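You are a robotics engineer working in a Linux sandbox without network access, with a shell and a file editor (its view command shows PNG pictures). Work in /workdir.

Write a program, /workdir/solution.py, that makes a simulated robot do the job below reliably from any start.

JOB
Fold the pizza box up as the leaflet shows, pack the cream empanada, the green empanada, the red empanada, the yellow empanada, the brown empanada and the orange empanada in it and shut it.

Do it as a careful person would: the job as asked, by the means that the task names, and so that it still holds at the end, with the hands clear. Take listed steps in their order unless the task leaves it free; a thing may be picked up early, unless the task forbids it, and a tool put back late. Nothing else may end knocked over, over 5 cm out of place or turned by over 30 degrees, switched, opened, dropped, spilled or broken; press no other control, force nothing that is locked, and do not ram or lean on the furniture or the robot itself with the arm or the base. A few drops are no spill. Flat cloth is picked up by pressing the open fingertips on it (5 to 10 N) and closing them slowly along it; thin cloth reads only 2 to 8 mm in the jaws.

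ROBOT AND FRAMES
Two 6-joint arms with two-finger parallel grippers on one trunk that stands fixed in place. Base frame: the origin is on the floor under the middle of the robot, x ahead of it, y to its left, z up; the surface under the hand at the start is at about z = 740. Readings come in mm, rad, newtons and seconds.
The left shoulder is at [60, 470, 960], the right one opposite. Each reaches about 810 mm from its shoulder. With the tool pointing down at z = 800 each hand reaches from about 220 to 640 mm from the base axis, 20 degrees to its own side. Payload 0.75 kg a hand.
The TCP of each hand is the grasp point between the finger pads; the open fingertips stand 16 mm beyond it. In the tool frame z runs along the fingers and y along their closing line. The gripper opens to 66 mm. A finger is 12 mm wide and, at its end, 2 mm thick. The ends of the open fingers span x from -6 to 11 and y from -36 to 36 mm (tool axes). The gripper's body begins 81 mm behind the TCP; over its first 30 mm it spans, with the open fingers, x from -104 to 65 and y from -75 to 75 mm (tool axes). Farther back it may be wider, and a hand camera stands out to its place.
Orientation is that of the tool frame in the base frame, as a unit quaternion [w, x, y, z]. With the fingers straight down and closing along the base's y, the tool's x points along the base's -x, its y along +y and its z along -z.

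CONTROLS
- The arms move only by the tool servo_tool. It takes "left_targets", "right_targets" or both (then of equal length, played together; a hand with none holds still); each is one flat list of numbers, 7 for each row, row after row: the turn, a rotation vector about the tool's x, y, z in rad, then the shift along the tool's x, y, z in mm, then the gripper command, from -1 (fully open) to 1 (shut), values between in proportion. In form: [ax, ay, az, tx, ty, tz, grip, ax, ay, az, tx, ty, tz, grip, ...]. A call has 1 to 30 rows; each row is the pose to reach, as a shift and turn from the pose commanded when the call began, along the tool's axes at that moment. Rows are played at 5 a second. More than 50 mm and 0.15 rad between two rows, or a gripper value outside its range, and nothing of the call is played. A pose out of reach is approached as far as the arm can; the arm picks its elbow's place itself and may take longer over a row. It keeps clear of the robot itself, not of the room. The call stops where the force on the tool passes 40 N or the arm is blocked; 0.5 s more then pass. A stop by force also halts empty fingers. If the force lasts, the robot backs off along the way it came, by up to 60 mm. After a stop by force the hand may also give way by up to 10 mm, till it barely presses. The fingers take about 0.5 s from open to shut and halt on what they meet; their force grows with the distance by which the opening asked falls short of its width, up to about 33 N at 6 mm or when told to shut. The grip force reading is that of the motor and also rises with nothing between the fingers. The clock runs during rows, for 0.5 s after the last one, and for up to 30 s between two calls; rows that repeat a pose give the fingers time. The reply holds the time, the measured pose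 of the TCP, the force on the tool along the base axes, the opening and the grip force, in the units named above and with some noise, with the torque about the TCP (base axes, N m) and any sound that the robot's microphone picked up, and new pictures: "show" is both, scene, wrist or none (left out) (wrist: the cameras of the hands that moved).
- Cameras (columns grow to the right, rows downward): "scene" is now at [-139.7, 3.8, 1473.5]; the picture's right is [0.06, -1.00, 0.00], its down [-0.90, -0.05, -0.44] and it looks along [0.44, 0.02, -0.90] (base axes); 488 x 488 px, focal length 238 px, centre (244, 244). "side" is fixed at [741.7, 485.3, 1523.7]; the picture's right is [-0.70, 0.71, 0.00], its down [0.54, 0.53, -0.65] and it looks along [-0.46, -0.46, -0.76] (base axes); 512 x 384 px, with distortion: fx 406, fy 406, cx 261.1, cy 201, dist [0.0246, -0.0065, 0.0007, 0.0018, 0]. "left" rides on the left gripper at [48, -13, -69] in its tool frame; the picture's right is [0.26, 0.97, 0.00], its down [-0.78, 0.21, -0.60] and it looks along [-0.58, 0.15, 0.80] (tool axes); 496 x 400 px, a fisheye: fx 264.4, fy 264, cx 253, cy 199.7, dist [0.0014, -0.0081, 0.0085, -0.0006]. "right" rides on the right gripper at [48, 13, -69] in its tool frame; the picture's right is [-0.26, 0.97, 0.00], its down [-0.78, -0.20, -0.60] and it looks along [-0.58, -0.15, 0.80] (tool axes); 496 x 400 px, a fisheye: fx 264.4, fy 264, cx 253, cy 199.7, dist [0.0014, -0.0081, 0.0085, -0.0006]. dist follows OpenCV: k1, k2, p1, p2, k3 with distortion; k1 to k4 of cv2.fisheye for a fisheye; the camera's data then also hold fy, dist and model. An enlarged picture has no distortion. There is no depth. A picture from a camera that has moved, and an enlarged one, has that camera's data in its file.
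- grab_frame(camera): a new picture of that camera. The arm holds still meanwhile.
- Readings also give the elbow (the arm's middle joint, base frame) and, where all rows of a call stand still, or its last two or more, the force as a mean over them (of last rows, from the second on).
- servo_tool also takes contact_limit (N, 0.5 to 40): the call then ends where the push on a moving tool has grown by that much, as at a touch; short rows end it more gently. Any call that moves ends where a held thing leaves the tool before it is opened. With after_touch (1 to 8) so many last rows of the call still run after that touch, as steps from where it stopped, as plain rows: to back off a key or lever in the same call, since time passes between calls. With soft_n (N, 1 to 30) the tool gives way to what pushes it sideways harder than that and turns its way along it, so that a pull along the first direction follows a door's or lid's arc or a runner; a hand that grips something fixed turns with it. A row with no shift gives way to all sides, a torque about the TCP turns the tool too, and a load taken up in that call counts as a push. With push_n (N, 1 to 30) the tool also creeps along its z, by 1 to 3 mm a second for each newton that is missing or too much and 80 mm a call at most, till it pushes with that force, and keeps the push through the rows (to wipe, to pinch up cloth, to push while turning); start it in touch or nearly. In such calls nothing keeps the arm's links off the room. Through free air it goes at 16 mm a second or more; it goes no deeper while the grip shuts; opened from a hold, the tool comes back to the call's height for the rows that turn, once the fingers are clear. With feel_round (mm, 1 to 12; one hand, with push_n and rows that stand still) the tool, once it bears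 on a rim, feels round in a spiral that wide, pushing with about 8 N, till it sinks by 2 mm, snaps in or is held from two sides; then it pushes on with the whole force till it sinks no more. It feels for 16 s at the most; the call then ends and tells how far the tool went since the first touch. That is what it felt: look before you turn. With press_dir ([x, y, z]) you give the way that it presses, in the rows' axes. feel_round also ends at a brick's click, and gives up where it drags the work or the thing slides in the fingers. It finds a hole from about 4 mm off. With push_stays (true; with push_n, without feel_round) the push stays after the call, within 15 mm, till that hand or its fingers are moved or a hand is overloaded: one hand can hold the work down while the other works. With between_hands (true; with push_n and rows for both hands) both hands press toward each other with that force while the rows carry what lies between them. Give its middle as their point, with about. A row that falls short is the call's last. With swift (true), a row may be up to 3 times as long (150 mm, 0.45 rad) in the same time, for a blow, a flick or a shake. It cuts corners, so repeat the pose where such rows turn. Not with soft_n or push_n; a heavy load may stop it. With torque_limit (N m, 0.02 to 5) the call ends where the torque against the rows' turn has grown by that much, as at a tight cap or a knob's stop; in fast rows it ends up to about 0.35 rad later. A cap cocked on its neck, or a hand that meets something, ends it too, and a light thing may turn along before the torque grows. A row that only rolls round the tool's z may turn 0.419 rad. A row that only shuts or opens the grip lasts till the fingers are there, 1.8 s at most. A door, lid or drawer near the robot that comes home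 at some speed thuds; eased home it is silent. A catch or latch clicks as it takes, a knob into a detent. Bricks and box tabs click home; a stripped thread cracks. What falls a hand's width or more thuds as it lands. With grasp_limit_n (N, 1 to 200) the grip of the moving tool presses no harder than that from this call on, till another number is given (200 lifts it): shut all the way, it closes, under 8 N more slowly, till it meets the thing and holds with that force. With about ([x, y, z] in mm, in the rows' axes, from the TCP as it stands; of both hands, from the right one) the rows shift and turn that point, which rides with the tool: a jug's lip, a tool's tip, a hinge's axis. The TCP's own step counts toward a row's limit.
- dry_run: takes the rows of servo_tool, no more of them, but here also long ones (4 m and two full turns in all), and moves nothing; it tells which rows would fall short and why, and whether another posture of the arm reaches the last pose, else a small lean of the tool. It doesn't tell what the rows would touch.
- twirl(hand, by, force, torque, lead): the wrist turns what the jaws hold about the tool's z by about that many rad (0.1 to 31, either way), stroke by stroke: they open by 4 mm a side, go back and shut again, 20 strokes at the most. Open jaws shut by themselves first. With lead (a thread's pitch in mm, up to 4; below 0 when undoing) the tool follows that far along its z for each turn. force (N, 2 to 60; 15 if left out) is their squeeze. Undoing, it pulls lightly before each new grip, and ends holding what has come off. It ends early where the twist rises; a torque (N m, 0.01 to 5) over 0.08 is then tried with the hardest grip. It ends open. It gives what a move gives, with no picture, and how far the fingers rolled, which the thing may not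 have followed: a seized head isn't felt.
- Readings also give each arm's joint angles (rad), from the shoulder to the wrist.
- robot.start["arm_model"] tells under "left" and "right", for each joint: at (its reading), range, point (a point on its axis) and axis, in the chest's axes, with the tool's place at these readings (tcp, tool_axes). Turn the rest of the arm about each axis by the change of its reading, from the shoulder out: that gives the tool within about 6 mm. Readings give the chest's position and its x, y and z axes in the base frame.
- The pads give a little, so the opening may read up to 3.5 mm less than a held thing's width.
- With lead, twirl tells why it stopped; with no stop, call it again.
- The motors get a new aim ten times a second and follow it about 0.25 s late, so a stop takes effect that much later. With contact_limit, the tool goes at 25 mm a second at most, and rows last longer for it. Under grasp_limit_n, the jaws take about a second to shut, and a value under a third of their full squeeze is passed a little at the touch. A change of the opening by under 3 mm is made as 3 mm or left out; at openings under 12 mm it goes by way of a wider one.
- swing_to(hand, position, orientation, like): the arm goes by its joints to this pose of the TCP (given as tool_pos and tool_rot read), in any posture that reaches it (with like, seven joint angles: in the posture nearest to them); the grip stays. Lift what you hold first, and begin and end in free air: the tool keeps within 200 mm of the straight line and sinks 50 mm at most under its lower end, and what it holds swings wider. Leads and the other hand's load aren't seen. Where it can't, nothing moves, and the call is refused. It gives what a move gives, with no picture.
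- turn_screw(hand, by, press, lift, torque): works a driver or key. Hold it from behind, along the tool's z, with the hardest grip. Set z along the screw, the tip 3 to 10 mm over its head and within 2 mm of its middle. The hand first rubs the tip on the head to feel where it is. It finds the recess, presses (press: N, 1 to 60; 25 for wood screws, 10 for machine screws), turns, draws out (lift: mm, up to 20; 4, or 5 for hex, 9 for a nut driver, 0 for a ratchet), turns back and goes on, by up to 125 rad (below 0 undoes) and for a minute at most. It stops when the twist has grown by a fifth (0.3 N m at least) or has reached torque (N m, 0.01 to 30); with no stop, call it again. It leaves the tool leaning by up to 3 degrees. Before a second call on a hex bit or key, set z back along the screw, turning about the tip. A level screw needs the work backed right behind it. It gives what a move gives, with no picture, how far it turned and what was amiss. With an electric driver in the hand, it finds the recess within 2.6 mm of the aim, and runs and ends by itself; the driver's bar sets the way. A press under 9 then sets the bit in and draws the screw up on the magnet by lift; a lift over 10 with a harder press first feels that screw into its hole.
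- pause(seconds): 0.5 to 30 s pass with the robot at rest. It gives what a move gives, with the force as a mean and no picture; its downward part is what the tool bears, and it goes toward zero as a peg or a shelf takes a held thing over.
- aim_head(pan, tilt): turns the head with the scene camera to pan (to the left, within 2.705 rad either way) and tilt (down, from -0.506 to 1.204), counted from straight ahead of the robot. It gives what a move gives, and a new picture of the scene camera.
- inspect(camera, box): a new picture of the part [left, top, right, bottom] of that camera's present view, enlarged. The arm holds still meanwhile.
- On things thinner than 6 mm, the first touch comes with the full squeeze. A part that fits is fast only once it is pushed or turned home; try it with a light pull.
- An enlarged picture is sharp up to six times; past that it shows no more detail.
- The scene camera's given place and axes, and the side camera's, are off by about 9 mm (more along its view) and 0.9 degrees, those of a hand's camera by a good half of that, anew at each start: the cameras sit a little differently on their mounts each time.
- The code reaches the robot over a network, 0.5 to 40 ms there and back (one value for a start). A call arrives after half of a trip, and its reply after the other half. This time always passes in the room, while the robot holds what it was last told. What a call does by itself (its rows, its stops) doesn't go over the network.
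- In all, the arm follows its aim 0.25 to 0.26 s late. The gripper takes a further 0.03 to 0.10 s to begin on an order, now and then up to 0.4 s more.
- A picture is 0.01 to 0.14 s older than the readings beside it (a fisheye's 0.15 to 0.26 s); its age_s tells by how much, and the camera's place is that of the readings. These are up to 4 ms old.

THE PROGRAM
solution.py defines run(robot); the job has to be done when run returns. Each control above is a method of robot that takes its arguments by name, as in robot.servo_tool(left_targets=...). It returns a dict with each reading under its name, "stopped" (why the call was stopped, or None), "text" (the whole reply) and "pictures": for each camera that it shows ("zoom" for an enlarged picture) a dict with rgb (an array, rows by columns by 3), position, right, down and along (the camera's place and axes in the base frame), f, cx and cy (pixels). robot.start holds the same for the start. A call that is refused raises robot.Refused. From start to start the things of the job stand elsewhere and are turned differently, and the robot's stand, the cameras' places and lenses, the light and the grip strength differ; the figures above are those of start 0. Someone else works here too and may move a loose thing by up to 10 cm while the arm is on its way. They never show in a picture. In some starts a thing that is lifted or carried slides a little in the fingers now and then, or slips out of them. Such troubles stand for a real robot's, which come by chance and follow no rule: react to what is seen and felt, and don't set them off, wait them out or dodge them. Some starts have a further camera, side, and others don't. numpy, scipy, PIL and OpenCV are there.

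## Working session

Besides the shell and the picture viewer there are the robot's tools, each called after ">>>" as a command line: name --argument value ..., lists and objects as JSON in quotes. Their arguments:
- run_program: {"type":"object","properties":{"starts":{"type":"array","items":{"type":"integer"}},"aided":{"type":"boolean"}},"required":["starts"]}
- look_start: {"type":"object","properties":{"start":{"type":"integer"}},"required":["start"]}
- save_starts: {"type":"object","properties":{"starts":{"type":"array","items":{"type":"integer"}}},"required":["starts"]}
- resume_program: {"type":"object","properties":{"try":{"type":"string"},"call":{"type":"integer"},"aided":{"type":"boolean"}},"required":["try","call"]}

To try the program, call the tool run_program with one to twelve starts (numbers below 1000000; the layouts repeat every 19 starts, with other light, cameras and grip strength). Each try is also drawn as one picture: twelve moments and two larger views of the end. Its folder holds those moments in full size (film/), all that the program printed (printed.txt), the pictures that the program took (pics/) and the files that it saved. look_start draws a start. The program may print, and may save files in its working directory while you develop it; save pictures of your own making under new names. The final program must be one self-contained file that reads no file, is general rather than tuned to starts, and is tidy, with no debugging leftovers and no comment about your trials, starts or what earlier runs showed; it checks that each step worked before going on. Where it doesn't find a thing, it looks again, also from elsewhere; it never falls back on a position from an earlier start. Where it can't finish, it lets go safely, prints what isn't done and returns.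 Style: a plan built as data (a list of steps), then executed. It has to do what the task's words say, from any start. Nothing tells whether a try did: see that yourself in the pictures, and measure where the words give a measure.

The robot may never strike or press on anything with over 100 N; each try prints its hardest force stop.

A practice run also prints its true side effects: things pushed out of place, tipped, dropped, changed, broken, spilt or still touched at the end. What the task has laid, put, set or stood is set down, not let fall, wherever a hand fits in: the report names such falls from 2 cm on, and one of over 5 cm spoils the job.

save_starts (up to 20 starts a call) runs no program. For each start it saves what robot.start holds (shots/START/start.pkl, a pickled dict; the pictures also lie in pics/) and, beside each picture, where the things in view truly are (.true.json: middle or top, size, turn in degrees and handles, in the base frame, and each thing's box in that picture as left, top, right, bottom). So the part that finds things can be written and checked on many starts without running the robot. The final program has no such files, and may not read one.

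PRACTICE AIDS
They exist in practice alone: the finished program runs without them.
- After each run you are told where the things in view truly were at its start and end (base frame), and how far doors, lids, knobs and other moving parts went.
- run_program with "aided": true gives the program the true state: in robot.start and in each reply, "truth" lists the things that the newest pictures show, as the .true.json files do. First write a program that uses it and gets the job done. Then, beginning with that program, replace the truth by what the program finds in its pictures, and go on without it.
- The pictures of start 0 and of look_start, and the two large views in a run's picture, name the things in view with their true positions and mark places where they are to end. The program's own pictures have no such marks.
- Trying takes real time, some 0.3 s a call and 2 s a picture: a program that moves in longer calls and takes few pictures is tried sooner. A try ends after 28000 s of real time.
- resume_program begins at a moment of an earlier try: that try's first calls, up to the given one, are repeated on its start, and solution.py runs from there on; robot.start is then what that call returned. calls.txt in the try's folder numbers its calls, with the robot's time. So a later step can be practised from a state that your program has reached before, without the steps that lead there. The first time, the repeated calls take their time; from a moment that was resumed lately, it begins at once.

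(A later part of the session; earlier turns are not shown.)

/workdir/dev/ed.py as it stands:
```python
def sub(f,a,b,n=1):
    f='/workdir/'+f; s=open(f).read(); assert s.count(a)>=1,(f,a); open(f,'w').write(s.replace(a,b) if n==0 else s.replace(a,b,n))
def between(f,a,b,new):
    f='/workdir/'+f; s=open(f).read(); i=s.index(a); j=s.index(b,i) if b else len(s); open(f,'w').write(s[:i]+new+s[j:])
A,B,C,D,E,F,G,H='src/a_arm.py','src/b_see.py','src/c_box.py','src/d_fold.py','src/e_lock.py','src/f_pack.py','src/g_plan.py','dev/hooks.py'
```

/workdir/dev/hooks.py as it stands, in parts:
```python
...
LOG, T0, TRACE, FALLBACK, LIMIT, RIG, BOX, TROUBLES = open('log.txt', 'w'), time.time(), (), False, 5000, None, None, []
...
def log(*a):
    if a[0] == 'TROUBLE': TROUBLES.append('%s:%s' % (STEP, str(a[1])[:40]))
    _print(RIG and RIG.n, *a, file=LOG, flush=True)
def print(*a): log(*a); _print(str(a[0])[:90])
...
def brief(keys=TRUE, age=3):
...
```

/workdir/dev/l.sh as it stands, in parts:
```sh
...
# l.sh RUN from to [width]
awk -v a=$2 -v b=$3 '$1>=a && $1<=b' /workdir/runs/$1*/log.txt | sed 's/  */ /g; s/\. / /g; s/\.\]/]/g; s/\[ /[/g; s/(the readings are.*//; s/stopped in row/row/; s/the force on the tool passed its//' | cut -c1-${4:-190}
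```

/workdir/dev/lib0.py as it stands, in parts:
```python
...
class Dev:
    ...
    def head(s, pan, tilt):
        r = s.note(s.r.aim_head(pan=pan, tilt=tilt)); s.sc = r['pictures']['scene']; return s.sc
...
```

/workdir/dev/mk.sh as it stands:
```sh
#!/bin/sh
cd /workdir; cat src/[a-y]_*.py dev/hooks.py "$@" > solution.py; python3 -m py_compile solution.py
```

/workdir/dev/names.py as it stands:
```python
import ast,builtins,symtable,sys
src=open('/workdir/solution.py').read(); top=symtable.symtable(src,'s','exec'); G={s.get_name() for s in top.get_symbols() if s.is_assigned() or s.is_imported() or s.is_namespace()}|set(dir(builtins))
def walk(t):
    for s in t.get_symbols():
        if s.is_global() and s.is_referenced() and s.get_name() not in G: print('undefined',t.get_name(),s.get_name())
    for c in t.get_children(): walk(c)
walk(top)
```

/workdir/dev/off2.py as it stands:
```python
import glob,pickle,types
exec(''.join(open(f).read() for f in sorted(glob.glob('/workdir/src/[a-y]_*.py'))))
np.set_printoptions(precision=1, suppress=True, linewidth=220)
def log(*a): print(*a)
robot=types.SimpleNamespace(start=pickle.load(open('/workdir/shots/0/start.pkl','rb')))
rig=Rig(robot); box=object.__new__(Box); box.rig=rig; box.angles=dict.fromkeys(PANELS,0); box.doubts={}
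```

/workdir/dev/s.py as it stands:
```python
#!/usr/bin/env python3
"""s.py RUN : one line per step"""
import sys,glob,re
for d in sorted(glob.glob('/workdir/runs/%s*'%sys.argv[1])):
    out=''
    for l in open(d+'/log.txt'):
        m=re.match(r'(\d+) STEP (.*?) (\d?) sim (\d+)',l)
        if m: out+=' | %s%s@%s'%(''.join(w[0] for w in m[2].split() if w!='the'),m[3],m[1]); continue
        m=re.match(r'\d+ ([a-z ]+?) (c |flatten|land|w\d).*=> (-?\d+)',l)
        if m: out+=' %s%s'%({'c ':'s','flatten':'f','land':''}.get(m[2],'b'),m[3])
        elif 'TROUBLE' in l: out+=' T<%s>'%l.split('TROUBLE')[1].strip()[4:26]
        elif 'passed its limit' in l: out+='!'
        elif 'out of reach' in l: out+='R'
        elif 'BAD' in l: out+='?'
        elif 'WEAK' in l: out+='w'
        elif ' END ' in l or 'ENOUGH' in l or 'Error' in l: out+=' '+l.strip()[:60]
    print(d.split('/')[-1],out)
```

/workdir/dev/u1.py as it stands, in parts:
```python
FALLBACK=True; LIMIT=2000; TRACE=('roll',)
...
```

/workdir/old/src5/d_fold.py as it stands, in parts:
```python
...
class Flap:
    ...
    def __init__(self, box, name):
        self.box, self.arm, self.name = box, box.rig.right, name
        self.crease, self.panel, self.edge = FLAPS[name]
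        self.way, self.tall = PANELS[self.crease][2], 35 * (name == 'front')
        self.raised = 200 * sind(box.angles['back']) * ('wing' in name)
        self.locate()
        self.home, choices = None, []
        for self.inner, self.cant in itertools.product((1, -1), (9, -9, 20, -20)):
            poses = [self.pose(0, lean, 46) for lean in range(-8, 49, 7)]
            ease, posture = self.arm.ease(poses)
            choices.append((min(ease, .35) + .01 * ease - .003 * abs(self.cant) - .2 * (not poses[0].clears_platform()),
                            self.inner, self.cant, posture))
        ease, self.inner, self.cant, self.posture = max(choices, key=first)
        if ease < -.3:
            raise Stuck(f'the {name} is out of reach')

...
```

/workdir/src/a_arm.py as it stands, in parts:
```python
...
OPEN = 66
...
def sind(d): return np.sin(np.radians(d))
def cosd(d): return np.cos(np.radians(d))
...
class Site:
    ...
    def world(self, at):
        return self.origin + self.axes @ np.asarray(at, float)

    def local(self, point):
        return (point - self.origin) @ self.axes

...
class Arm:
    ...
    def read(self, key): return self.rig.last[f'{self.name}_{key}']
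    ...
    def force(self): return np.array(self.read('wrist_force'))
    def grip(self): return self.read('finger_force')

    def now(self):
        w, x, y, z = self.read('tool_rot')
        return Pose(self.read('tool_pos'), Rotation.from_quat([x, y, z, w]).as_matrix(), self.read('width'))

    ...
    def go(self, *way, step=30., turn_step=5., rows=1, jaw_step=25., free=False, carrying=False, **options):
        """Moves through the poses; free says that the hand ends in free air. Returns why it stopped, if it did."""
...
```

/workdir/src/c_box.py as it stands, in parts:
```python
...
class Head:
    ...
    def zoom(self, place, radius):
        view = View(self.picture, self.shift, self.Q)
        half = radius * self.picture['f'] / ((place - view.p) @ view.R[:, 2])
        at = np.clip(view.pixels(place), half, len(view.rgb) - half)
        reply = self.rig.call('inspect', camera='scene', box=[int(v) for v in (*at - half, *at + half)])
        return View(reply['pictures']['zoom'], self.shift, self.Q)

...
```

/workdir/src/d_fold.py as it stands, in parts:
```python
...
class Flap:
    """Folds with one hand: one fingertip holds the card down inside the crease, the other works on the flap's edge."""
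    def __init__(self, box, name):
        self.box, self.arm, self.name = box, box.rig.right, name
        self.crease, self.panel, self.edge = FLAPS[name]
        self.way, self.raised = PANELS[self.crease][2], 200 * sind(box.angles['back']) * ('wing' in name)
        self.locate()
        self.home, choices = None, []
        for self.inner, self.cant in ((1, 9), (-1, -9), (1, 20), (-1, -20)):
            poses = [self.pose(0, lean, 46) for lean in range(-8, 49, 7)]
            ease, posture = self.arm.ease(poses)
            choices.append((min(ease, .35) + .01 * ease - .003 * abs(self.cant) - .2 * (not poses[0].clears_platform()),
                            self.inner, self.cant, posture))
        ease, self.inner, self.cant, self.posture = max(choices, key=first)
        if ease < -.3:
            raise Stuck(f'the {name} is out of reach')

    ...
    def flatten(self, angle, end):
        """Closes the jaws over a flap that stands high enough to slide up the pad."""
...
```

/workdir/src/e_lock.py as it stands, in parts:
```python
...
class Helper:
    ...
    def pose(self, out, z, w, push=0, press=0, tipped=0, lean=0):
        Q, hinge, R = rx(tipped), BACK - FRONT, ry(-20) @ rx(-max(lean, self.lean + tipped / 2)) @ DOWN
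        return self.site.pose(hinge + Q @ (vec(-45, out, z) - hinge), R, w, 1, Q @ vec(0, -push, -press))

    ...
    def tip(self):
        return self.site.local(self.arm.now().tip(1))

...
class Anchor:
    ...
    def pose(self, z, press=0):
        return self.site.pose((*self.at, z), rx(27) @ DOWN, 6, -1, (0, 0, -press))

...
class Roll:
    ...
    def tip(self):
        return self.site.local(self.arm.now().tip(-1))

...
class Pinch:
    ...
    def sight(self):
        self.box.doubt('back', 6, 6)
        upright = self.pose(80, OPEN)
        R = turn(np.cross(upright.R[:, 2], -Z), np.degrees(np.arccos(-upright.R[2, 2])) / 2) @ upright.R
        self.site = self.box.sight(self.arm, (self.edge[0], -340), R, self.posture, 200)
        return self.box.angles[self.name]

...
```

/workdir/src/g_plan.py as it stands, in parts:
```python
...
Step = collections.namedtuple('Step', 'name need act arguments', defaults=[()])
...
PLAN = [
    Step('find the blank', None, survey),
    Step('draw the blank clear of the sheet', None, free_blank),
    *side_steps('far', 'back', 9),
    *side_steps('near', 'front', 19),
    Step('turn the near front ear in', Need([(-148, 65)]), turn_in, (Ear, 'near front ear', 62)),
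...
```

>>> run_program --starts '[21,24,26,28,33,34,35,27]' --aided true

```text
start 21: the program ran to its end; ended at 79 s after 67 calls; force stops 0; side effects: none; picture: runs/118_start21/film.png
truly, at the start (base frame, mm): pizza box middle [468.0, -434.0, 741.0], turned -177.0 degrees; empanada middle [375.0, 42.0, 754.0], turned -64.0 degrees; pizza box inside top [469.0, -436.0, 743.0], turned -177.0 degrees; empanada middle [338.0, 133.0, 754.0], turned -74.0 degrees; empanada middle [447.0, 70.0, 754.0], turned -71.0 degrees; empanada middle [411.0, 162.0, 754.0], turned -61.0 degrees; empanada middle [520.0, 100.0, 754.0], turned -63.0 degrees; empanada middle [483.0, 191.0, 754.0], turned -72.0 degrees; pizza box right front ear middle [335.0, -310.0, 741.0], turned to -0.0 degrees (shut 90.0, open 0.0); pizza box inner wall middle [457.0, -250.0, 741.0], turned to 0.0 degrees (shut 90.0, open 0.0); baking sheet middle [428.0, 116.0, 744.0], turned -68.0 degrees; pizza box wall top middle [459.0, -276.0, 741.0], turned to 0.0 degrees (shut 90.0, open 0.0); pizza box front wall middle [461.0, -304.0, 741.0], turned to -0.0 degrees (shut 90.0, open 0.0); pizza box right side middle [343.0, -442.0, 741.0], turned to 0.0 degrees (shut 90.0, open 0.0); pizza box left front ear middle [586.0, -295.0, 741.0], turned to -0.0 degrees (shut 90.0, open 0.0)
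truly, at the end (base frame, mm): pizza box middle [449.0, -396.0, 742.0], turned -176.0 degrees; empanada middle [375.0, 42.0, 754.0], turned -64.0 degrees; pizza box inside top [450.0, -398.0, 743.0], turned -176.0 degrees; empanada middle [338.0, 133.0, 754.0], turned -74.0 degrees; empanada middle [447.0, 70.0, 754.0], turned -71.0 degrees; empanada middle [411.0, 162.0, 754.0], turned -61.0 degrees; empanada middle [520.0, 100.0, 754.0], turned -63.0 degrees; empanada middle [483.0, 191.0, 754.0], turned -72.0 degrees; pizza box right lid wing middle [351.0, -663.0, 742.0], turned to 0.0 degrees (shut 90.0, open 0.0); pizza box right back ear middle [333.0, -535.0, 742.0], turned to 0.1 degrees (shut 90.0, open 0.0); right succulent trough middle [535.0, 485.0, 798.0], turned -90.0 degrees; pizza box lid middle [466.0, -652.0, 741.0], turned to 0.0 degrees (shut 90.0, open 0.0); pizza box back wall middle [458.0, -527.0, 741.0], turned to -0.0 degrees (shut 90.0, open 0.0); pizza box right side middle [324.0, -405.0, 742.0], turned to 0.0 degrees (shut 90.0, open 0.0); pizza box lid flap middle [474.0, -773.0, 742.0], turned to 0.0 degrees (shut 90.0, open 0.0); baking sheet middle [428.0, 116.0, 744.0], turned -68.0 degrees
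truly, parts that move: pizza box right front ear turns from 90 (shut) to 0 (open) degrees: -0 at the start, -0 to -0 on the way, 0 at the end; pizza box inner wall turns from 90 (shut) to 0 (open) degrees: 0 at the start, 0 to 0 on the way, -0 at the end; pizza box wall top turns from 90 (shut) to 0 (open) degrees: 0 at the start, 0 to 0 on the way, 0 at the end; pizza box front wall turns from 90 (shut) to 0 (open) degrees: -0 at the start, -0 to -0 on the way, 0 at the end; pizza box right side turns from 90 (shut) to 0 (open) degrees: 0 at the start, 0 to 0 on the way, 0 at the end; pizza box left front ear turns from 90 (shut) to 0 (open) degrees: -0 at the start, -0 to -0 on the way, 0 at the end; pizza box right back ear turns from 90 (shut) to 0 (open) degrees: 0 at the start, 0 to 0.1 on the way, 0.1 at the end; pizza box right lid wing turns from 90 (shut) to 0 (open) degrees: 0 at the start, 0 to 0 on the way, 0 at the end
Stopped, because the far corner is out of reach. Not done: start the far side; raise the f
4 troubles

start 24: the program ran to its end; ended at 895 s after 644 calls; force stops 2, the hardest at 43 N; side effects: pz box is still touched; picture: runs/118_start24/film.png
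truly, at the start (base frame, mm): pizza box middle [477.0, -319.0, 741.0], turned 142.0 degrees; empanada middle [405.0, 211.0, 754.0], turned -143.0 degrees; pizza box inside top [476.0, -320.0, 743.0], turned 142.0 degrees; empanada middle [487.0, 265.0, 754.0], turned -153.0 degrees; empanada middle [447.0, 145.0, 754.0], turned -150.0 degrees; empanada middle [530.0, 199.0, 754.0], turned -140.0 degrees; empanada middle [490.0, 80.0, 754.0], turned -142.0 degrees; empanada middle [572.0, 134.0, 754.0], turned -151.0 degrees; baking sheet middle [488.0, 174.0, 744.0], turned -147.0 degrees; pizza box right side middle [378.0, -241.0, 741.0], turned to 0.0 degrees (shut 90.0, open 0.0); pizza box right front ear middle [459.0, -137.0, 741.0], turned to 0.0 degrees (shut 90.0, open 0.0); pizza box right back ear middle [298.0, -344.0, 741.0], turned to 0.0 degrees (shut 90.0, open 0.0); pizza box front wall middle [557.0, -215.0, 741.0], turned to -0.0 degrees (shut 90.0, open 0.0); pizza box wall top middle [574.0, -194.0, 741.0], turned to 0.0 degrees (shut 90.0, open 0.0); pizza box inner wall middle [591.0, -172.0, 741.0], turned to 0.0 degrees (shut 90.0, open 0.0); pizza box back wall middle [397.0, -422.0, 741.0], turned to -0.0 degrees (shut 90.0, open 0.0)
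truly, at the end (base frame, mm): pizza box middle [329.0, -242.0, 741.0], turned -178.0 degrees; empanada middle [405.0, 211.0, 754.0], turned -143.0 degrees; pizza box inside top [329.0, -243.0, 743.0], turned -178.0 degrees; empanada middle [487.0, 265.0, 754.0], turned -153.0 degrees; empanada middle [447.0, 145.0, 754.0], turned -150.0 degrees; empanada middle [530.0, 199.0, 754.0], turned -140.0 degrees; empanada middle [490.0, 80.0, 754.0], turned -142.0 degrees; empanada middle [572.0, 134.0, 754.0], turned -151.0 degrees; pizza box inner wall middle [323.0, -95.0, 799.0], turned to 56.2 degrees (shut 90.0, open 0.0); pizza box wall top middle [323.0, -95.0, 773.0], turned to 2.9 degrees (shut 90.0, open 0.0); pizza box front wall middle [324.0, -116.0, 756.0], turned to 38.0 degrees (shut 90.0, open 0.0); pizza box right front ear middle [240.0, -134.0, 774.0], turned to 74.0 degrees (shut 90.0, open 0.0); pizza box right side middle [218.0, -246.0, 764.0], turned to 68.5 degrees (shut 90.0, open 0.0); pizza box left front ear middle [406.0, -127.0, 773.0], turned to 74.3 degrees (shut 90.0, open 0.0); pizza box left side middle [437.0, -237.0, 765.0], turned to 73.0 degrees (shut 90.0, open 0.0); pizza box back wall middle [334.0, -372.0, 742.0], turned to 0.0 degrees (shut 90.0, open 0.0)
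truly, parts that move: pizza box right side turns from 90 (shut) to 0 (open) degrees: 0 at the start, -0.1 to 150.3 on the way, 68.5 at the end; pizza box right front ear turns from 90 (shut) to 0 (open) degrees: 0 at the start, -33 to 145.8 on the way, 74 at the end; pizza box right back ear turns from 90 (shut) to 0 (open) degrees: 0 at the start, -33 to 145.4 on the way, 73.6 at the end; pizza box front wall turns from 90 (shut) to 0 (open) degrees: -0 at the start, -0.1 to 80.3 on the way, 38 at the end; pizza box wall top turns from 90 (shut) to 0 (open) degrees: 0 at the start, 0 to 15 on the way, 2.9 at the end; pizza box inner wall turns from 90 (shut) to 0 (open) degrees: 0 at the start, 0 to 104.4 on the way, 56.2 at the end; pizza box back wall turns from 90 (shut) to 0 (open) degrees: -0 at the start, -5.9 to 7.8 on the way, 0 at the end; pizza box lid flap turns from 90 (shut) to 0 (open) degrees: 0 at the start, 0 to 0.2 on the way, 0.2 at the end
enough at raise the front wall and roll it over
3 troubles

start 26: the program ran to its end; ended at 93 s after 72 calls; force stops 0; side effects: none; picture: runs/118_start26/film.png
truly, at the start (base frame, mm): pizza box middle [482.0, -235.0, 741.0], turned -160.0 degrees; empanada middle [377.0, 183.0, 754.0], turned -141.0 degrees; pizza box inside top [483.0, -237.0, 743.0], turned -160.0 degrees; empanada middle [458.0, 239.0, 754.0], turned -151.0 degrees; empanada middle [421.0, 119.0, 754.0], turned -148.0 degrees; empanada middle [503.0, 175.0, 754.0], turned -138.0 degrees; empanada middle [466.0, 55.0, 754.0], turned -140.0 degrees; empanada middle [547.0, 111.0, 754.0], turned -149.0 degrees; pizza box right front ear middle [318.0, -155.0, 741.0], turned to -0.0 degrees (shut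 90.0, open 0.0); pizza box inner wall middle [418.0, -62.0, 741.0], turned to 0.0 degrees (shut 90.0, open 0.0); pizza box wall top middle [427.0, -87.0, 741.0], turned to 0.0 degrees (shut 90.0, open 0.0); pizza box front wall middle [437.0, -113.0, 741.0], turned to -0.0 degrees (shut 90.0, open 0.0); baking sheet middle [461.0, 148.0, 744.0], turned -145.0 degrees; pizza box right side middle [364.0, -279.0, 741.0], turned to 0.0 degrees (shut 90.0, open 0.0); pizza box left front ear middle [554.0, -68.0, 741.0], turned to -0.0 degrees (shut 90.0, open 0.0)
truly, at the end (base frame, mm): pizza box middle [410.0, -258.0, 742.0], turned -163.0 degrees; empanada middle [377.0, 183.0, 754.0], turned -141.0 degrees; pizza box inside top [410.0, -260.0, 743.0], turned -163.0 degrees; empanada middle [458.0, 239.0, 754.0], turned -151.0 degrees; empanada middle [421.0, 119.0, 754.0], turned -148.0 degrees; empanada middle [503.0, 175.0, 754.0], turned -138.0 degrees; empanada middle [466.0, 55.0, 754.0], turned -140.0 degrees; empanada middle [547.0, 111.0, 754.0], turned -149.0 degrees; pizza box right lid wing middle [374.0, -541.0, 742.0], turned to 0.0 degrees (shut 90.0, open 0.0); pizza box right back ear middle [327.0, -419.0, 742.0], turned to 0.0 degrees (shut 90.0, open 0.0); pizza box lid middle [484.0, -504.0, 741.0], turned to 0.0 degrees (shut 90.0, open 0.0); pizza box lid flap middle [519.0, -619.0, 742.0], turned to 0.0 degrees (shut 90.0, open 0.0); baking sheet middle [461.0, 148.0, 744.0], turned -145.0 degrees; pizza box back wall middle [448.0, -384.0, 742.0], turned to -0.0 degrees (shut 90.0, open 0.0); pizza box right side middle [289.0, -295.0, 742.0], turned to 0.0 degrees (shut 90.0, open 0.0); pizza box left lid wing middle [596.0, -473.0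, 742.0], turned to 0.0 degrees (shut 90.0, open 0.0)
truly, parts that move: pizza box right front ear turns from 90 (shut) to 0 (open) degrees: -0 at the start, -0 to -0 on the way, 0 at the end; pizza box inner wall turns from 90 (shut) to 0 (open) degrees: 0 at the start, 0 to 0 on the way, 0 at the end; pizza box wall top turns from 90 (shut) to 0 (open) degrees: 0 at the start, 0 to 0 on the way, 0 at the end; pizza box front wall turns from 90 (shut) to 0 (open) degrees: -0 at the start, -0 to -0 on the way, 0 at the end; pizza box right side turns from 90 (shut) to 0 (open) degrees: 0 at the start, 0 to 0 on the way, 0 at the end; pizza box left front ear turns from 90 (shut) to 0 (open) degrees: -0 at the start, -0 to 0.1 on the way, 0.1 at the end; pizza box right lid wing turns from 90 (shut) to 0 (open) degrees: 0 at the start, 0 to 0 on the way, 0 at the end; pizza box right back ear turns from 90 (shut) to 0 (open) degrees: 0 at the start, 0 to 0 on the way, 0 at the end
Stopped, because the far corner is out of reach. Not done: start the far side; raise the f
4 troubles

start 28: the program ran to its end; ended at 105 s after 83 calls; force stops 0; side effects: none; picture: runs/118_start28/film.png
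truly, at the start (base frame, mm): pizza box middle [360.0, -299.0, 741.0], turned -151.0 degrees; empanada middle [499.0, 275.0, 754.0], turned 100.0 degrees; pizza box inside top [361.0, -300.0, 743.0], turned -151.0 degrees; empanada middle [509.0, 177.0, 754.0], turned 90.0 degrees; empanada middle [421.0, 267.0, 754.0], turned 93.0 degrees; empanada middle [431.0, 168.0, 754.0], turned 103.0 degrees; empanada middle [344.0, 259.0, 754.0], turned 101.0 degrees; empanada middle [354.0, 160.0, 754.0], turned 92.0 degrees; pizza box inner wall middle [269.0, -137.0, 741.0], turned to 0.0 degrees (shut 90.0, open 0.0); pizza box wall top middle [283.0, -161.0, 741.0], turned to 0.0 degrees (shut 90.0, open 0.0); pizza box front wall middle [296.0, -185.0, 741.0], turned to -0.0 degrees (shut 90.0, open 0.0); pizza box left front ear middle [405.0, -122.0, 741.0], turned to -0.0 degrees (shut 90.0, open 0.0); pizza box right front ear middle [186.0, -245.0, 741.0], turned to -0.0 degrees (shut 90.0, open 0.0); pizza box left side middle [470.0, -237.0, 741.0], turned to 0.0 degrees (shut 90.0, open 0.0); pizza box right side middle [251.0, -360.0, 741.0], turned to 0.0 degrees (shut 90.0, open 0.0); baking sheet middle [428.0, 218.0, 744.0], turned 96.0 degrees
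truly, at the end (base frame, mm): pizza box middle [354.0, -296.0, 742.0], turned -151.0 degrees; empanada middle [499.0, 275.0, 754.0], turned 100.0 degrees; pizza box inside top [355.0, -297.0, 743.0], turned -151.0 degrees; empanada middle [509.0, 177.0, 754.0], turned 90.0 degrees; empanada middle [421.0, 267.0, 754.0], turned 93.0 degrees; empanada middle [431.0, 168.0, 754.0], turned 103.0 degrees; empanada middle [344.0, 259.0, 754.0], turned 101.0 degrees; empanada middle [354.0, 160.0, 754.0], turned 92.0 degrees; pizza box right lid wing middle [378.0, -579.0, 742.0], turned to 0.0 degrees (shut 90.0, open 0.0); pizza box right back ear middle [307.0, -471.0, 742.0], turned to 0.9 degrees (shut 90.0, open 0.0); baking sheet middle [428.0, 218.0, 744.0], turned 96.0 degrees; pizza box lid middle [478.0, -520.0, 741.0], turned to 0.0 degrees (shut 90.0, open 0.0); pizza box lid flap middle [537.0, -626.0, 741.0], turned to 0.0 degrees (shut 90.0, open 0.0); pizza box back wall middle [417.0, -410.0, 742.0], turned to -0.0 degrees (shut 90.0, open 0.0); right succulent trough middle [535.0, 635.0, 798.0], turned -90.0 degrees; pizza box right side middle [244.0, -357.0, 742.0], turned to 0.0 degrees (shut 90.0, open 0.0)
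truly, parts that move: pizza box inner wall turns from 90 (shut) to 0 (open) degrees: 0 at the start, 0 to 0 on the way, 0 at the end; pizza box wall top turns from 90 (shut) to 0 (open) degrees: 0 at the start, 0 to 0 on the way, 0 at the end; pizza box front wall turns from 90 (shut) to 0 (open) degrees: -0 at the start, -0 to -0 on the way, -0 at the end; pizza box left front ear turns from 90 (shut) to 0 (open) degrees: -0 at the start, -0.1 to -0 on the way, -0.1 at the end; pizza box right front ear turns from 90 (shut) to 0 (open) degrees: -0 at the start, -0 to -0 on the way, -0 at the end; pizza box left side turns from 90 (shut) to 0 (open) degrees: 0 at the start, -0.1 to 37.9 on the way, 14 at the end; pizza box right side turns from 90 (shut) to 0 (open) degrees: 0 at the start, 0 to 0 on the way, 0 at the end; pizza box right lid wing turns from 90 (shut) to 0 (open) degrees: 0 at the start, 0 to 0 on the way, 0 at the end
Stopped, because the far side is out of reach. Not done: raise the far side; lift the near
4 troubles

start 33: the program ran to its end; ended at 369 s after 318 calls; force stops 0; side effects: none; picture: runs/118_start33/film.png
truly, at the start (base frame, mm): pizza box middle [379.0, -256.0, 742.0], turned 167.0 degrees; empanada middle [325.0, 106.0, 756.0], turned -159.0 degrees; pizza box inside top [379.0, -258.0, 743.0], turned 167.0 degrees; empanada middle [419.0, 134.0, 755.0], turned -169.0 degrees; empanada middle [347.0, 31.0, 757.0], turned -166.0 degrees; empanada middle [442.0, 59.0, 756.0], turned -156.0 degrees; empanada middle [369.0, -44.0, 757.0], turned -158.0 degrees; empanada middle [464.0, -16.0, 757.0], turned -167.0 degrees; pizza box front wall middle [409.0, -129.0, 742.0], turned to 0.0 degrees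 (shut 90.0, open 0.0); pizza box left side middle [502.0, -285.0, 742.0], turned to -0.0 degrees (shut 90.0, open 0.0); pizza box right side middle [257.0, -227.0, 742.0], turned to 0.0 degrees (shut 90.0, open 0.0); pizza box wall top middle [416.0, -102.0, 742.0], turned to -0.0 degrees (shut 90.0, open 0.0); pizza box back wall middle [349.0, -384.0, 742.0], turned to 0.0 degrees (shut 90.0, open 0.0); baking sheet middle [394.0, 46.0, 746.0], turned -163.0 degrees; pizza box inner wall middle [422.0, -76.0, 742.0], turned to -0.0 degrees (shut 90.0, open 0.0); pizza box left front ear middle [532.0, -156.0, 742.0], turned to -0.0 degrees (shut 90.0, open 0.0)
truly, at the end (base frame, mm): pizza box middle [360.0, -350.0, 742.0], turned 168.0 degrees; empanada middle [324.0, 107.0, 754.0], turned -159.0 degrees; pizza box inside top [360.0, -352.0, 743.0], turned 168.0 degrees; empanada middle [418.0, 136.0, 754.0], turned -169.0 degrees; empanada middle [347.0, 33.0, 754.0], turned -166.0 degrees; empanada middle [441.0, 61.0, 754.0], turned -156.0 degrees; empanada middle [370.0, -42.0, 754.0], turned -158.0 degrees; empanada middle [464.0, -13.0, 754.0], turned -167.0 degrees; pizza box lid middle [305.0, -601.0, 741.0], turned to 0.0 degrees (shut 90.0, open 0.0); pizza box lid flap middle [279.0, -719.0, 742.0], turned to 0.0 degrees (shut 90.0, open 0.0); pizza box right lid wing middle [191.0, -579.0, 741.0], turned to 0.0 degrees (shut 90.0, open 0.0); pizza box left lid wing middle [417.0, -629.0, 742.0], turned to 0.0 degrees (shut 90.0, open 0.0); pizza box back wall middle [332.0, -478.0, 741.0], turned to 0.0 degrees (shut 90.0, open 0.0); pizza box left back ear middle [455.0, -503.0, 751.0], turned to 20.4 degrees (shut 90.0, open 0.0); pizza box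 right back ear middle [209.0, -451.0, 742.0], turned to 0.1 degrees (shut 90.0, open 0.0); right succulent trough middle [585.0, 535.0, 798.0], turned -90.0 degrees
truly, parts that move: pizza box front wall turns from 90 (shut) to 0 (open) degrees: 0 at the start, 0 to 0 on the way, -0 at the end; pizza box left side turns from 90 (shut) to 0 (open) degrees: -0 at the start, -0 to 0.2 on the way, -0 at the end; pizza box right side turns from 90 (shut) to 0 (open) degrees: 0 at the start, 0 to 0.1 on the way, 0 at the end; pizza box wall top turns from 90 (shut) to 0 (open) degrees: -0 at the start, -0 to -0 on the way, -0 at the end; pizza box back wall turns from 90 (shut) to 0 (open) degrees: 0 at the start, 0 to 0 on the way, 0 at the end; pizza box inner wall turns from 90 (shut) to 0 (open) degrees: -0 at the start, -0 to -0 on the way, -0 at the end; pizza box left front ear turns from 90 (shut) to 0 (open) degrees: -0 at the start, -0 to -0 on the way, 0 at the end; pizza box right front ear turns from 90 (shut) to 0 (open) degrees: -0 at the start, -0 to -0 on the way, 0 at the end
Stopped, because the far corner is out of reach. Not done: start the far side; raise the f
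5 troubles

start 34: the program ran to its end; ended at 840 s after 591 calls; force stops 2, the hardest at 43 N; side effects: pz box is still touched; picture: runs/118_start34/film.png
truly, at the start (base frame, mm): pizza box middle [461.0, -187.0, 741.0], turned 173.0 degrees; empanada middle [414.0, 131.0, 754.0], turned -107.0 degrees; pizza box inside top [461.0, -189.0, 743.0], turned 173.0 degrees; empanada middle [449.0, 224.0, 754.0], turned -117.0 degrees; empanada middle [487.0, 104.0, 754.0], turned -114.0 degrees; empanada middle [522.0, 196.0, 754.0], turned -104.0 degrees; empanada middle [560.0, 76.0, 754.0], turned -106.0 degrees; empanada middle [595.0, 169.0, 754.0], turned -115.0 degrees; pizza box right front ear middle [352.0, -41.0, 741.0], turned to -0.0 degrees (shut 90.0, open 0.0); pizza box right side middle [337.0, -173.0, 741.0], turned to 0.0 degrees (shut 90.0, open 0.0); pizza box front wall middle [476.0, -57.0, 741.0], turned to -0.0 degrees (shut 90.0, open 0.0); pizza box wall top middle [479.0, -30.0, 741.0], turned to 0.0 degrees (shut 90.0, open 0.0); pizza box inner wall middle [482.0, -3.0, 741.0], turned to 0.0 degrees (shut 90.0, open 0.0); baking sheet middle [503.0, 151.0, 744.0], turned -111.0 degrees; pizza box right back ear middle [322.0, -302.0, 741.0], turned to 0.0 degrees (shut 90.0, open 0.0); pizza box back wall middle [447.0, -317.0, 741.0], turned to -0.0 degrees (shut 90.0, open 0.0)
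truly, at the end (base frame, mm): pizza box middle [357.0, -245.0, 741.0], turned -178.0 degrees; empanada middle [414.0, 131.0, 754.0], turned -107.0 degrees; pizza box inside top [357.0, -246.0, 743.0], turned -178.0 degrees; empanada middle [449.0, 224.0, 754.0], turned -117.0 degrees; empanada middle [487.0, 104.0, 754.0], turned -114.0 degrees; empanada middle [522.0, 196.0, 754.0], turned -104.0 degrees; empanada middle [560.0, 76.0, 754.0], turned -106.0 degrees; empanada middle [595.0, 169.0, 754.0], turned -115.0 degrees; pizza box inner wall middle [353.0, -100.0, 795.0], turned to 70.5 degrees (shut 90.0, open 0.0); pizza box wall top middle [353.0, -95.0, 770.0], turned to 2.4 degrees (shut 90.0, open 0.0); pizza box front wall middle [354.0, -118.0, 755.0], turned to 34.1 degrees (shut 90.0, open 0.0); pizza box right front ear middle [270.0, -132.0, 773.0], turned to 66.7 degrees (shut 90.0, open 0.0); pizza box right side middle [248.0, -248.0, 764.0], turned to 70.5 degrees (shut 90.0, open 0.0); pizza box left front ear middle [436.0, -132.0, 773.0], turned to 74.9 degrees (shut 90.0, open 0.0); pizza box left side middle [466.0, -242.0, 764.0], turned to 71.9 degrees (shut 90.0, open 0.0); pizza box right back ear middle [275.0, -358.0, 773.0], turned to 74.2 degrees (shut 90.0, open 0.0)
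truly, parts that move: pizza box right front ear turns from 90 (shut) to 0 (open) degrees: -0 at the start, -28.8 to 104.2 on the way, 66.7 at the end; pizza box right side turns from 90 (shut) to 0 (open) degrees: 0 at the start, -0.1 to 149.2 on the way, 70.5 at the end; pizza box front wall turns from 90 (shut) to 0 (open) degrees: -0 at the start, -3.5 to 69.4 on the way, 34.1 at the end; pizza box wall top turns from 90 (shut) to 0 (open) degrees: 0 at the start, -0.1 to 15.1 on the way, 2.4 at the end; pizza box inner wall turns from 90 (shut) to 0 (open) degrees: 0 at the start, -0.1 to 131.8 on the way, 70.5 at the end; pizza box right back ear turns from 90 (shut) to 0 (open) degrees: 0 at the start, -29 to 147.1 on the way, 74.2 at the end; pizza box back wall turns from 90 (shut) to 0 (open) degrees: -0 at the start, -7.4 to 7.3 on the way, 0 at the end; pizza box left front ear turns from 90 (shut) to 0 (open) degrees: -0 at the start, -30 to 146.2 on the way, 74.9 at the end
enough at raise the front wall and roll it over
3 troubles

start 35: the program ran to its end; ended at 684 s after 546 calls; force stops 6, the hardest at 59 N; side effects: none; picture: runs/118_start35/film.png
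truly, at the start (base frame, mm): pizza box middle [378.0, -296.0, 741.0], turned 151.0 degrees; empanada middle [421.0, 47.0, 754.0], turned 6.0 degrees; pizza box inside top [377.0, -298.0, 743.0], turned 151.0 degrees; empanada middle [323.0, 44.0, 754.0], turned -4.0 degrees; empanada middle [419.0, 125.0, 754.0], turned -1.0 degrees; empanada middle [320.0, 122.0, 754.0], turned 9.0 degrees; empanada middle [416.0, 203.0, 754.0], turned 7.0 degrees; empanada middle [318.0, 200.0, 754.0], turned -2.0 degrees; pizza box right front ear middle [332.0, -120.0, 741.0], turned to -0.0 degrees (shut 90.0, open 0.0); pizza box front wall middle [441.0, -182.0, 741.0], turned to -0.0 degrees (shut 90.0, open 0.0); pizza box wall top middle [454.0, -158.0, 741.0], turned to 0.0 degrees (shut 90.0, open 0.0); pizza box inner wall middle [467.0, -134.0, 741.0], turned to 0.0 degrees (shut 90.0, open 0.0); pizza box right side middle [268.0, -236.0, 741.0], turned to 0.0 degrees (shut 90.0, open 0.0); pizza box left front ear middle [552.0, -241.0, 741.0], turned to -0.0 degrees (shut 90.0, open 0.0); pizza box left side middle [488.0, -357.0, 741.0], turned to 0.0 degrees (shut 90.0, open 0.0); baking sheet middle [370.0, 122.0, 744.0], turned 2.0 degrees
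truly, at the end (base frame, mm): pizza box middle [177.0, -554.0, 741.0], turned -158.0 degrees; empanada middle [421.0, 47.0, 754.0], turned 6.0 degrees; pizza box inside top [177.0, -555.0, 743.0], turned -158.0 degrees; empanada middle [323.0, 44.0, 754.0], turned -4.0 degrees; empanada middle [419.0, 125.0, 754.0], turned -1.0 degrees; empanada middle [320.0, 122.0, 754.0], turned 9.0 degrees; empanada middle [416.0, 203.0, 754.0], turned 7.0 degrees; empanada middle [318.0, 200.0, 754.0], turned -2.0 degrees; pizza box left back ear middle [324.0, -635.0, 765.0], turned to -3.4 degrees (shut 90.0, open 0.0); pizza box left side middle [275.0, -515.0, 765.0], turned to 80.7 degrees (shut 90.0, open 0.0); pizza box back wall middle [225.0, -675.0, 742.0], turned to 0.0 degrees (shut 90.0, open 0.0); pizza box left lid wing middle [381.0, -752.0, 742.0], turned to 0.2 degrees (shut 90.0, open 0.0); pizza box lid middle [272.0, -792.0, 742.0], turned to -0.0 degrees (shut 90.0, open 0.0); pizza box right back ear middle [108.0, -721.0, 742.0], turned to 0.3 degrees (shut 90.0, open 0.0); pizza box left front ear middle [230.0, -390.0, 764.0], turned to -9.9 degrees (shut 90.0, open 0.0); pizza box right side middle [60.0, -600.0, 742.0], turned to 0.1 degrees (shut 90.0, open 0.0)
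truly, parts that move: pizza box right front ear turns from 90 (shut) to 0 (open) degrees: -0 at the start, -0 to 0.8 on the way, 0.7 at the end; pizza box front wall turns from 90 (shut) to 0 (open) degrees: -0 at the start, -0 to 0.9 on the way, 0 at the end; pizza box wall top turns from 90 (shut) to 0 (open) degrees: 0 at the start, -0.1 to 0.3 on the way, 0.2 at the end; pizza box inner wall turns from 90 (shut) to 0 (open) degrees: 0 at the start, 0 to 0 on the way, -0 at the end; pizza box right side turns from 90 (shut) to 0 (open) degrees: 0 at the start, 0 to 0.1 on the way, 0.1 at the end; pizza box left front ear turns from 90 (shut) to 0 (open) degrees: -0 at the start, -28.4 to -0 on the way, -9.9 at the end; pizza box left side turns from 90 (shut) to 0 (open) degrees: 0 at the start, -0.1 to 148.9 on the way, 80.7 at the end; pizza box right back ear turns from 90 (shut) to 0 (open) degrees: 0 at the start, 0 to 9.6 on the way, 0.3 at the end
Stopped, because the far side does not stay up. Not done: raise the far side; lift the nea
4 troubles

start 27: the program ran to its end; ended at 115 s after 95 calls; force stops 0; side effects: none; picture: runs/118_start27/film.png
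truly, at the start (base frame, mm): pizza box middle [410.0, -341.0, 742.0], turned 173.0 degrees; empanada middle [356.0, 41.0, 756.0], turned -160.0 degrees; pizza box inside top [410.0, -343.0, 743.0], turned 173.0 degrees; empanada middle [451.0, 69.0, 755.0], turned -170.0 degrees; empanada middle [378.0, -34.0, 756.0], turned -167.0 degrees; empanada middle [473.0, -6.0, 756.0], turned -157.0 degrees; empanada middle [400.0, -109.0, 757.0], turned -159.0 degrees; empanada middle [494.0, -81.0, 757.0], turned -168.0 degrees; baking sheet middle [425.0, -19.0, 746.0], turned -164.0 degrees; pizza box back wall middle [395.0, -471.0, 742.0], turned to 0.0 degrees (shut 90.0, open 0.0); pizza box left back ear middle [520.0, -485.0, 742.0], turned to 0.0 degrees (shut 90.0, open 0.0); pizza box left side middle [535.0, -356.0, 742.0], turned to -0.0 degrees (shut 90.0, open 0.0); pizza box right back ear middle [270.0, -456.0, 741.0], turned to 0.0 degrees (shut 90.0, open 0.0); pizza box right side middle [285.0, -326.0, 742.0], turned to 0.0 degrees (shut 90.0, open 0.0); pizza box lid middle [380.0, -596.0, 742.0], turned to 0.0 degrees (shut 90.0, open 0.0); pizza box inner wall middle [432.0, -157.0, 742.0], turned to -0.0 degrees (shut 90.0, open 0.0)
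truly, at the end (base frame, mm): pizza box middle [394.0, -401.0, 742.0], turned 169.0 degrees; empanada middle [354.0, 46.0, 754.0], turned -159.0 degrees; pizza box inside top [394.0, -403.0, 743.0], turned 169.0 degrees; empanada middle [448.0, 74.0, 754.0], turned -169.0 degrees; empanada middle [376.0, -29.0, 754.0], turned -166.0 degrees; empanada middle [471.0, -1.0, 754.0], turned -156.0 degrees; empanada middle [398.0, -103.0, 754.0], turned -158.0 degrees; empanada middle [493.0, -75.0, 754.0], turned -167.0 degrees; pizza box lid middle [347.0, -653.0, 742.0], turned to 0.0 degrees (shut 90.0, open 0.0); pizza box right lid wing middle [233.0, -635.0, 742.0], turned to 0.0 degrees (shut 90.0, open 0.0); pizza box back wall middle [370.0, -530.0, 742.0], turned to -0.0 degrees (shut 90.0, open 0.0); pizza box right back ear middle [247.0, -506.0, 742.0], turned to 0.1 degrees (shut 90.0, open 0.0); pizza box lid flap middle [325.0, -772.0, 742.0], turned to 0.0 degrees (shut 90.0, open 0.0); pizza box left lid wing middle [461.0, -678.0, 742.0], turned to 0.0 degrees (shut 90.0, open 0.0); pizza box left back ear middle [494.0, -551.0, 750.0], turned to 17.4 degrees (shut 90.0, open 0.0); right succulent trough middle [585.0, 485.0, 798.0], turned -90.0 degrees
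truly, parts that move: pizza box back wall turns from 90 (shut) to 0 (open) degrees: 0 at the start, 0 to 0 on the way, -0 at the end; pizza box left back ear turns from 90 (shut) to 0 (open) degrees: 0 at the start, 0 to 47 on the way, 17.4 at the end; pizza box left side turns from 90 (shut) to 0 (open) degrees: -0 at the start, -0 to -0 on the way, -0 at the end; pizza box right back ear turns from 90 (shut) to 0 (open) degrees: 0 at the start, 0 to 0.1 on the way, 0.1 at the end; pizza box right side turns from 90 (shut) to 0 (open) degrees: 0 at the start, 0 to 0 on the way, 0 at the end; pizza box lid turns from 90 (shut) to 0 (open) degrees: 0 at the start, 0 to 0 on the way, 0 at the end; pizza box inner wall turns from 90 (shut) to 0 (open) degrees: -0 at the start, -0.1 to -0 on the way, -0.1 at the end; pizza box front wall turns from 90 (shut) to 0 (open) degrees: 0 at the start, 0 to 0.1 on the way, 0.1 at the end
Stopped, because the far corner is out of reach. Not done: start the far side; raise the f
4 troubles
```

```bash
cd /workdir; python3 dev/s.py 118_start24; python3 dev/s.py 118_start3 | cut -c1-700; grep -h "side flatten" runs/118_start{24,35}/log.txt | cut -c1-110 | head -14
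```

```text
118_start24  | fb@2 | dbcos@16 | lfbe@16 s14 | sfs@45 s26 | rfs@72 s30 f58! f62? f74 f80? f85 | lnfe@160 T<near front ear is out > | lnfe1@160wwRR s19 | sns@224 s28 | rns@253 s33 f64 f75 f80? f84 | tnfei@342 | tnbei@373! | tfbei@406 | tffei@425 | ciw@444 s18RRww T<box is not where it wa> | ciw1@512w f56 | rfwario@548www T<front wall does not st> 644 END sim 892 real 1297 [329 -242 2 t0] fs=73 ns=68 front= 644 ENOUGH roll
118_start33  | fb@2 | dbcos@16ww | lfbe@53 s1 s1 s1 s1 s1 s1 T<far back ear does not > | lfbe1@203 s1 s1 s1 s20 | sfs@309 T<far corner is out of r> | sfs1@309 T<far corner is out of r> | sfs2@313 T<far corner is out of r> | sfs3@315 T<far corner is out of r>R 318 END sim 366 real 574 [360 -350 -12 t0] fbe=20
118_start34  | fb@2 | dbcos@16 | lfbe@16 s16 | sfs@58RR s31 | rfs@88 s32 f59 f63! f65 f77 f82 T<far side does not stay> | rfs1@178 f84 | lnfe@199R s13 | sns@228 s22 | rns@256 s30 f62 f72 f78 f82? f85 | tnfei@345ww T<box is not where it wa> | tnfei1@363www | tnbei@392! | tfbei@410 | tffei@429 | ciw@448 s21 s45 f70 | rfwario@525www T<front wall does not st> 591 END sim 838 real 1274 [357 -245 2 t0] fs=72 ns=70 front= 591 ENOUGH roll
118_start35  | fb@2 | dbcos@16 | lfbe@16 s3 s15 | sfs@72R s31 | rfs@102 s23! f22 s36 f59 f71 f78 T<far side does not stay> | rfs1@213wwwwR! f78RR f78RR f78RR f78RR f78Rww T<box is not where it wa> | rfs2@354wR! f78RR f78RR f77RR f77RR f78R! f77 T<far side does not stay> | rfs3@449RR f77RR f77RR f77!RR f77R!R f77RR f77 T<far side does not stay> 546 END sim 684 real 990 [177 -554 22 t0] fs=81 ffe=-10 fbe=
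112 far side flatten to 138 d17 w13/11 g6 F-2,31 => 58 [482 -302 -45 t0] fs=61 fbe=16
124 far side flatten to 154 d31 w33/33 g1 F0,4 => 62 [487 -317 -48 t0] fs=65 fbe=9
136 far side flatten to 157 d34 w18/15 g9 F3,25 => 74 [484 -322 -49 t0] fs=77 ffe=-3 fbe=-3
148 far side flatten to 165 d42 w18/13 g10 F1,29 => 80 [479 -320 -50 t0] fs=84 ffe=-9 fbe=-3
160 far side flatten to 165 d47 w19/15 g11 F-1,33 => 85 [481 -319 -51 t0] fs=87 ffe=-16 fbe=-14
306 near side flatten to 139 d18 w12/12 g0 F-0,7 => 64 [425 -264 -16 t0] fs=87 ns=64 ffe=-16' nfe=9 fbe=-14'
318 near side flatten to 158 d35 w16/15 g12 F10,30 => 75 [419 -262 -14 t0] fs=87 ns=76 ffe=-16' nfe=-3 fbe=-14
330 near side flatten to 165 d43 w18/13 g12 F10,28 => 80 [421 -262 -12 t0] fs=87 ns=82 ffe=-16' nfe=-2 fbe=-14
342 near side flatten to 165 d46 w20/15 g14 F13,30 => 84 [417 -262 -11 t0] fs=87 ns=85 ffe=-16' nfe=-10 fbe=-1
156 far side flatten to 136 d15 w46/46 g1 F-0,2 => 22 [371 -257 -36 t0] fs=24 fbe=23
189 far side flatten to 141 d19 w12/12 g0 F4,28 => 59 [373 -263 -44 t0] fs=62 fbe=11
201 far side flatten to 154 d32 w18/15 g8 F4,34 => 71 [371 -265 -46 t0] fs=73 fbe=-3
213 far side flatten to 164 d40 w17/13 g11 F6,33 => 78 [366 -255 -48 t0] fs=81 ffe=-10 fbe=-4
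284 far side flatten to 165 d45 w58/58 g0 F5,11 => 78 [268 -516 24 t0] fs=81 ffe=-10 fbe=-4
```

```bash
cd /workdir; for s in 24 34; do grep -E "fold at|lift_wall|> bear" runs/118_start$s/log.txt | sed 's/  */ /g; s/\. / /g; s/ffe.*//' | cut -c1-130 | tail -9; done; cat > dev/t.py <<'E'
exec(open('dev/off2.py').read())
print(rig.right.limits.T)
E
python3 dev/t.py
```

```text
626 > lift_wall l [-5 53 -7.] w66 g0 F[-5 12 1.] [328 -238 3 t0] inner=56 
628 > lift_wall l [-5 53 -7.] w66 g0 F[-7 19 7.] [328 -238 3 t0] inner=56 
630 > lift_wall l [-5 52 -7.] w66 g0 F[-8 24 9.] [328 -239 3 t0] inner=56 
632 > lift_wall l [-4 51 -7.] w66 g0 F[-9 28 12.] [328 -240 3 t0] inner=56 
632 fold at [-4.1 50.6 -0.5] [ 0 0 -6.4] [-9 28.3 12.3] [-11.5 23 6.8]
634 > lift_wall l [-4 50 -7.] w66 g0 F[ 0 14 2.] [328 -240 2 t0] inner=56 
636 > lift_wall l [-12 27 26.] w66 g0 F[ 1 2 -5.] [328 -240 2 t0] front=49 top=3 inner=56 
638 > lift_wall l [-11 3 40.] w64 g0 F[-10 24 6.] [329 -242 2 t0] front=80 top=3 inner=56 
640 > lift_wall l [-2 81 62.] w66 g0 F[ 3 -5 -2.] [329 -242 2 t0] front=38 top=3 inner=56 
573 > lift_wall l [-4 52 7.] w66 g0 F[-7 19 7.] [352 -233 2 t0] front=5 inner=71 
575 > lift_wall l [-3 50 8.] w66 g0 F[-9 22 8.] [352 -233 2 t0] front=7 inner=71 
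577 > lift_wall l [-2 48 8.] w66 g0 F[-8 23 9.] [352 -233 2 t0] front=9 inner=71 
579 > lift_wall l [-0 44 7.] w66 g0 F[-6 19 7.] [352 -233 2 t0] front=12 inner=71 
579 fold at [-0.5 43.9 -0.2] [0 0 7.7] [-6.1 18.9 7.3] [-14 24.9 6.9]
581 > lift_wall l [-5 34 12.] w66 g0 F[-0 9 -2.] [352 -233 2 t0] front=24 inner=71 
583 > lift_wall l [-18 19 32.] w66 g0 F[ 2 4 -6.] [352 -233 2 t0] front=54 top=2 inner=71 
585 > lift_wall l [-9 1 42.] w64 g0 F[-13 30 4.] [357 -245 2 t0] front=69 top=2 inner=70 
587 > lift_wall l [-0 72 74.] w66 g0 F[ 4 -6 -2.] [357 -245 2 t0] front=34 top=2 inner=70 
[[-3.1 -1.8  0.  -3.1 -1.8 -3.1]
 [ 3.1  1.2  3.1  3.1  2.2  3.1]]
```

```bash
cd /workdir; cat > tmp/e.py <<'E'
exec(open('dev/ed.py').read())
sub(D,"((1, 9), (-1, -9), (1, 20), (-1, -20)):","itertools.product((1, -1), (9, -9, 20, -20)):")
E
python3 tmp/e.py; cat > dev/x1.py <<'E'
RESUME=('117_start28',168); FALLBACK=True
def press_over(self, inside, angle, end, flat=False):
    arm, n, base = self.arm, self.width, self.site.origin
    drift = .15 * self.site.axes[:, 0]
    log('inner', self.inner, 'cant', self.cant)
    for i, fold in enumerate(np.linspace(angle, end, 21)):
        lean = max(np.clip((fold - 65) * .8, 0, 40), min(.6 * (fold - angle), 1.3 * (46 - angle), 20))
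        self.site.origin = base + drift * lean
        on_edge = n * sind(fold - lean) > inside * sind(lean) and fold - lean < 90
        w = inside * cosd(lean) + n * cosd(fold - lean) if on_edge else 0
        w = min(max(w, inside * sind(fold) / sind(fold - lean) * (fold - lean > 45)), OPEN)
        r = arm.go(self.pose(inside, lean, w - 3 * (fold < 80), 22, 8), grasp_limit_n=200)
        if i in (0, 4) or i > 6:
            BOX.head.zoom(self.site.world((-60, 0, 50)), 170)
            log(i, 'fold %.0f lean %.0f/%.0f w%.0f/%.0f g%.0f' % (fold, lean, self.lean(), arm.now().w, w, arm.grip()), 'F', np.round(arm.force() @ self.site.axes), 'M', np.round(arm.read('moment') @ self.site.axes, 1), 'tip', np.round(self.site.local(arm.now().tip(self.inner))), brief(['far side'], 0))
        if r: break
Flap.press_over = press_over
def act(box):
    f = Flap(box, 'far side'); a = f.sight(); f.flatten(a, 156)
PLAN[:] = [Step('x', None, act)]
E
sh dev/mk.sh dev/x1.py; python3 dev/names.py
```

```text
(no output)
```

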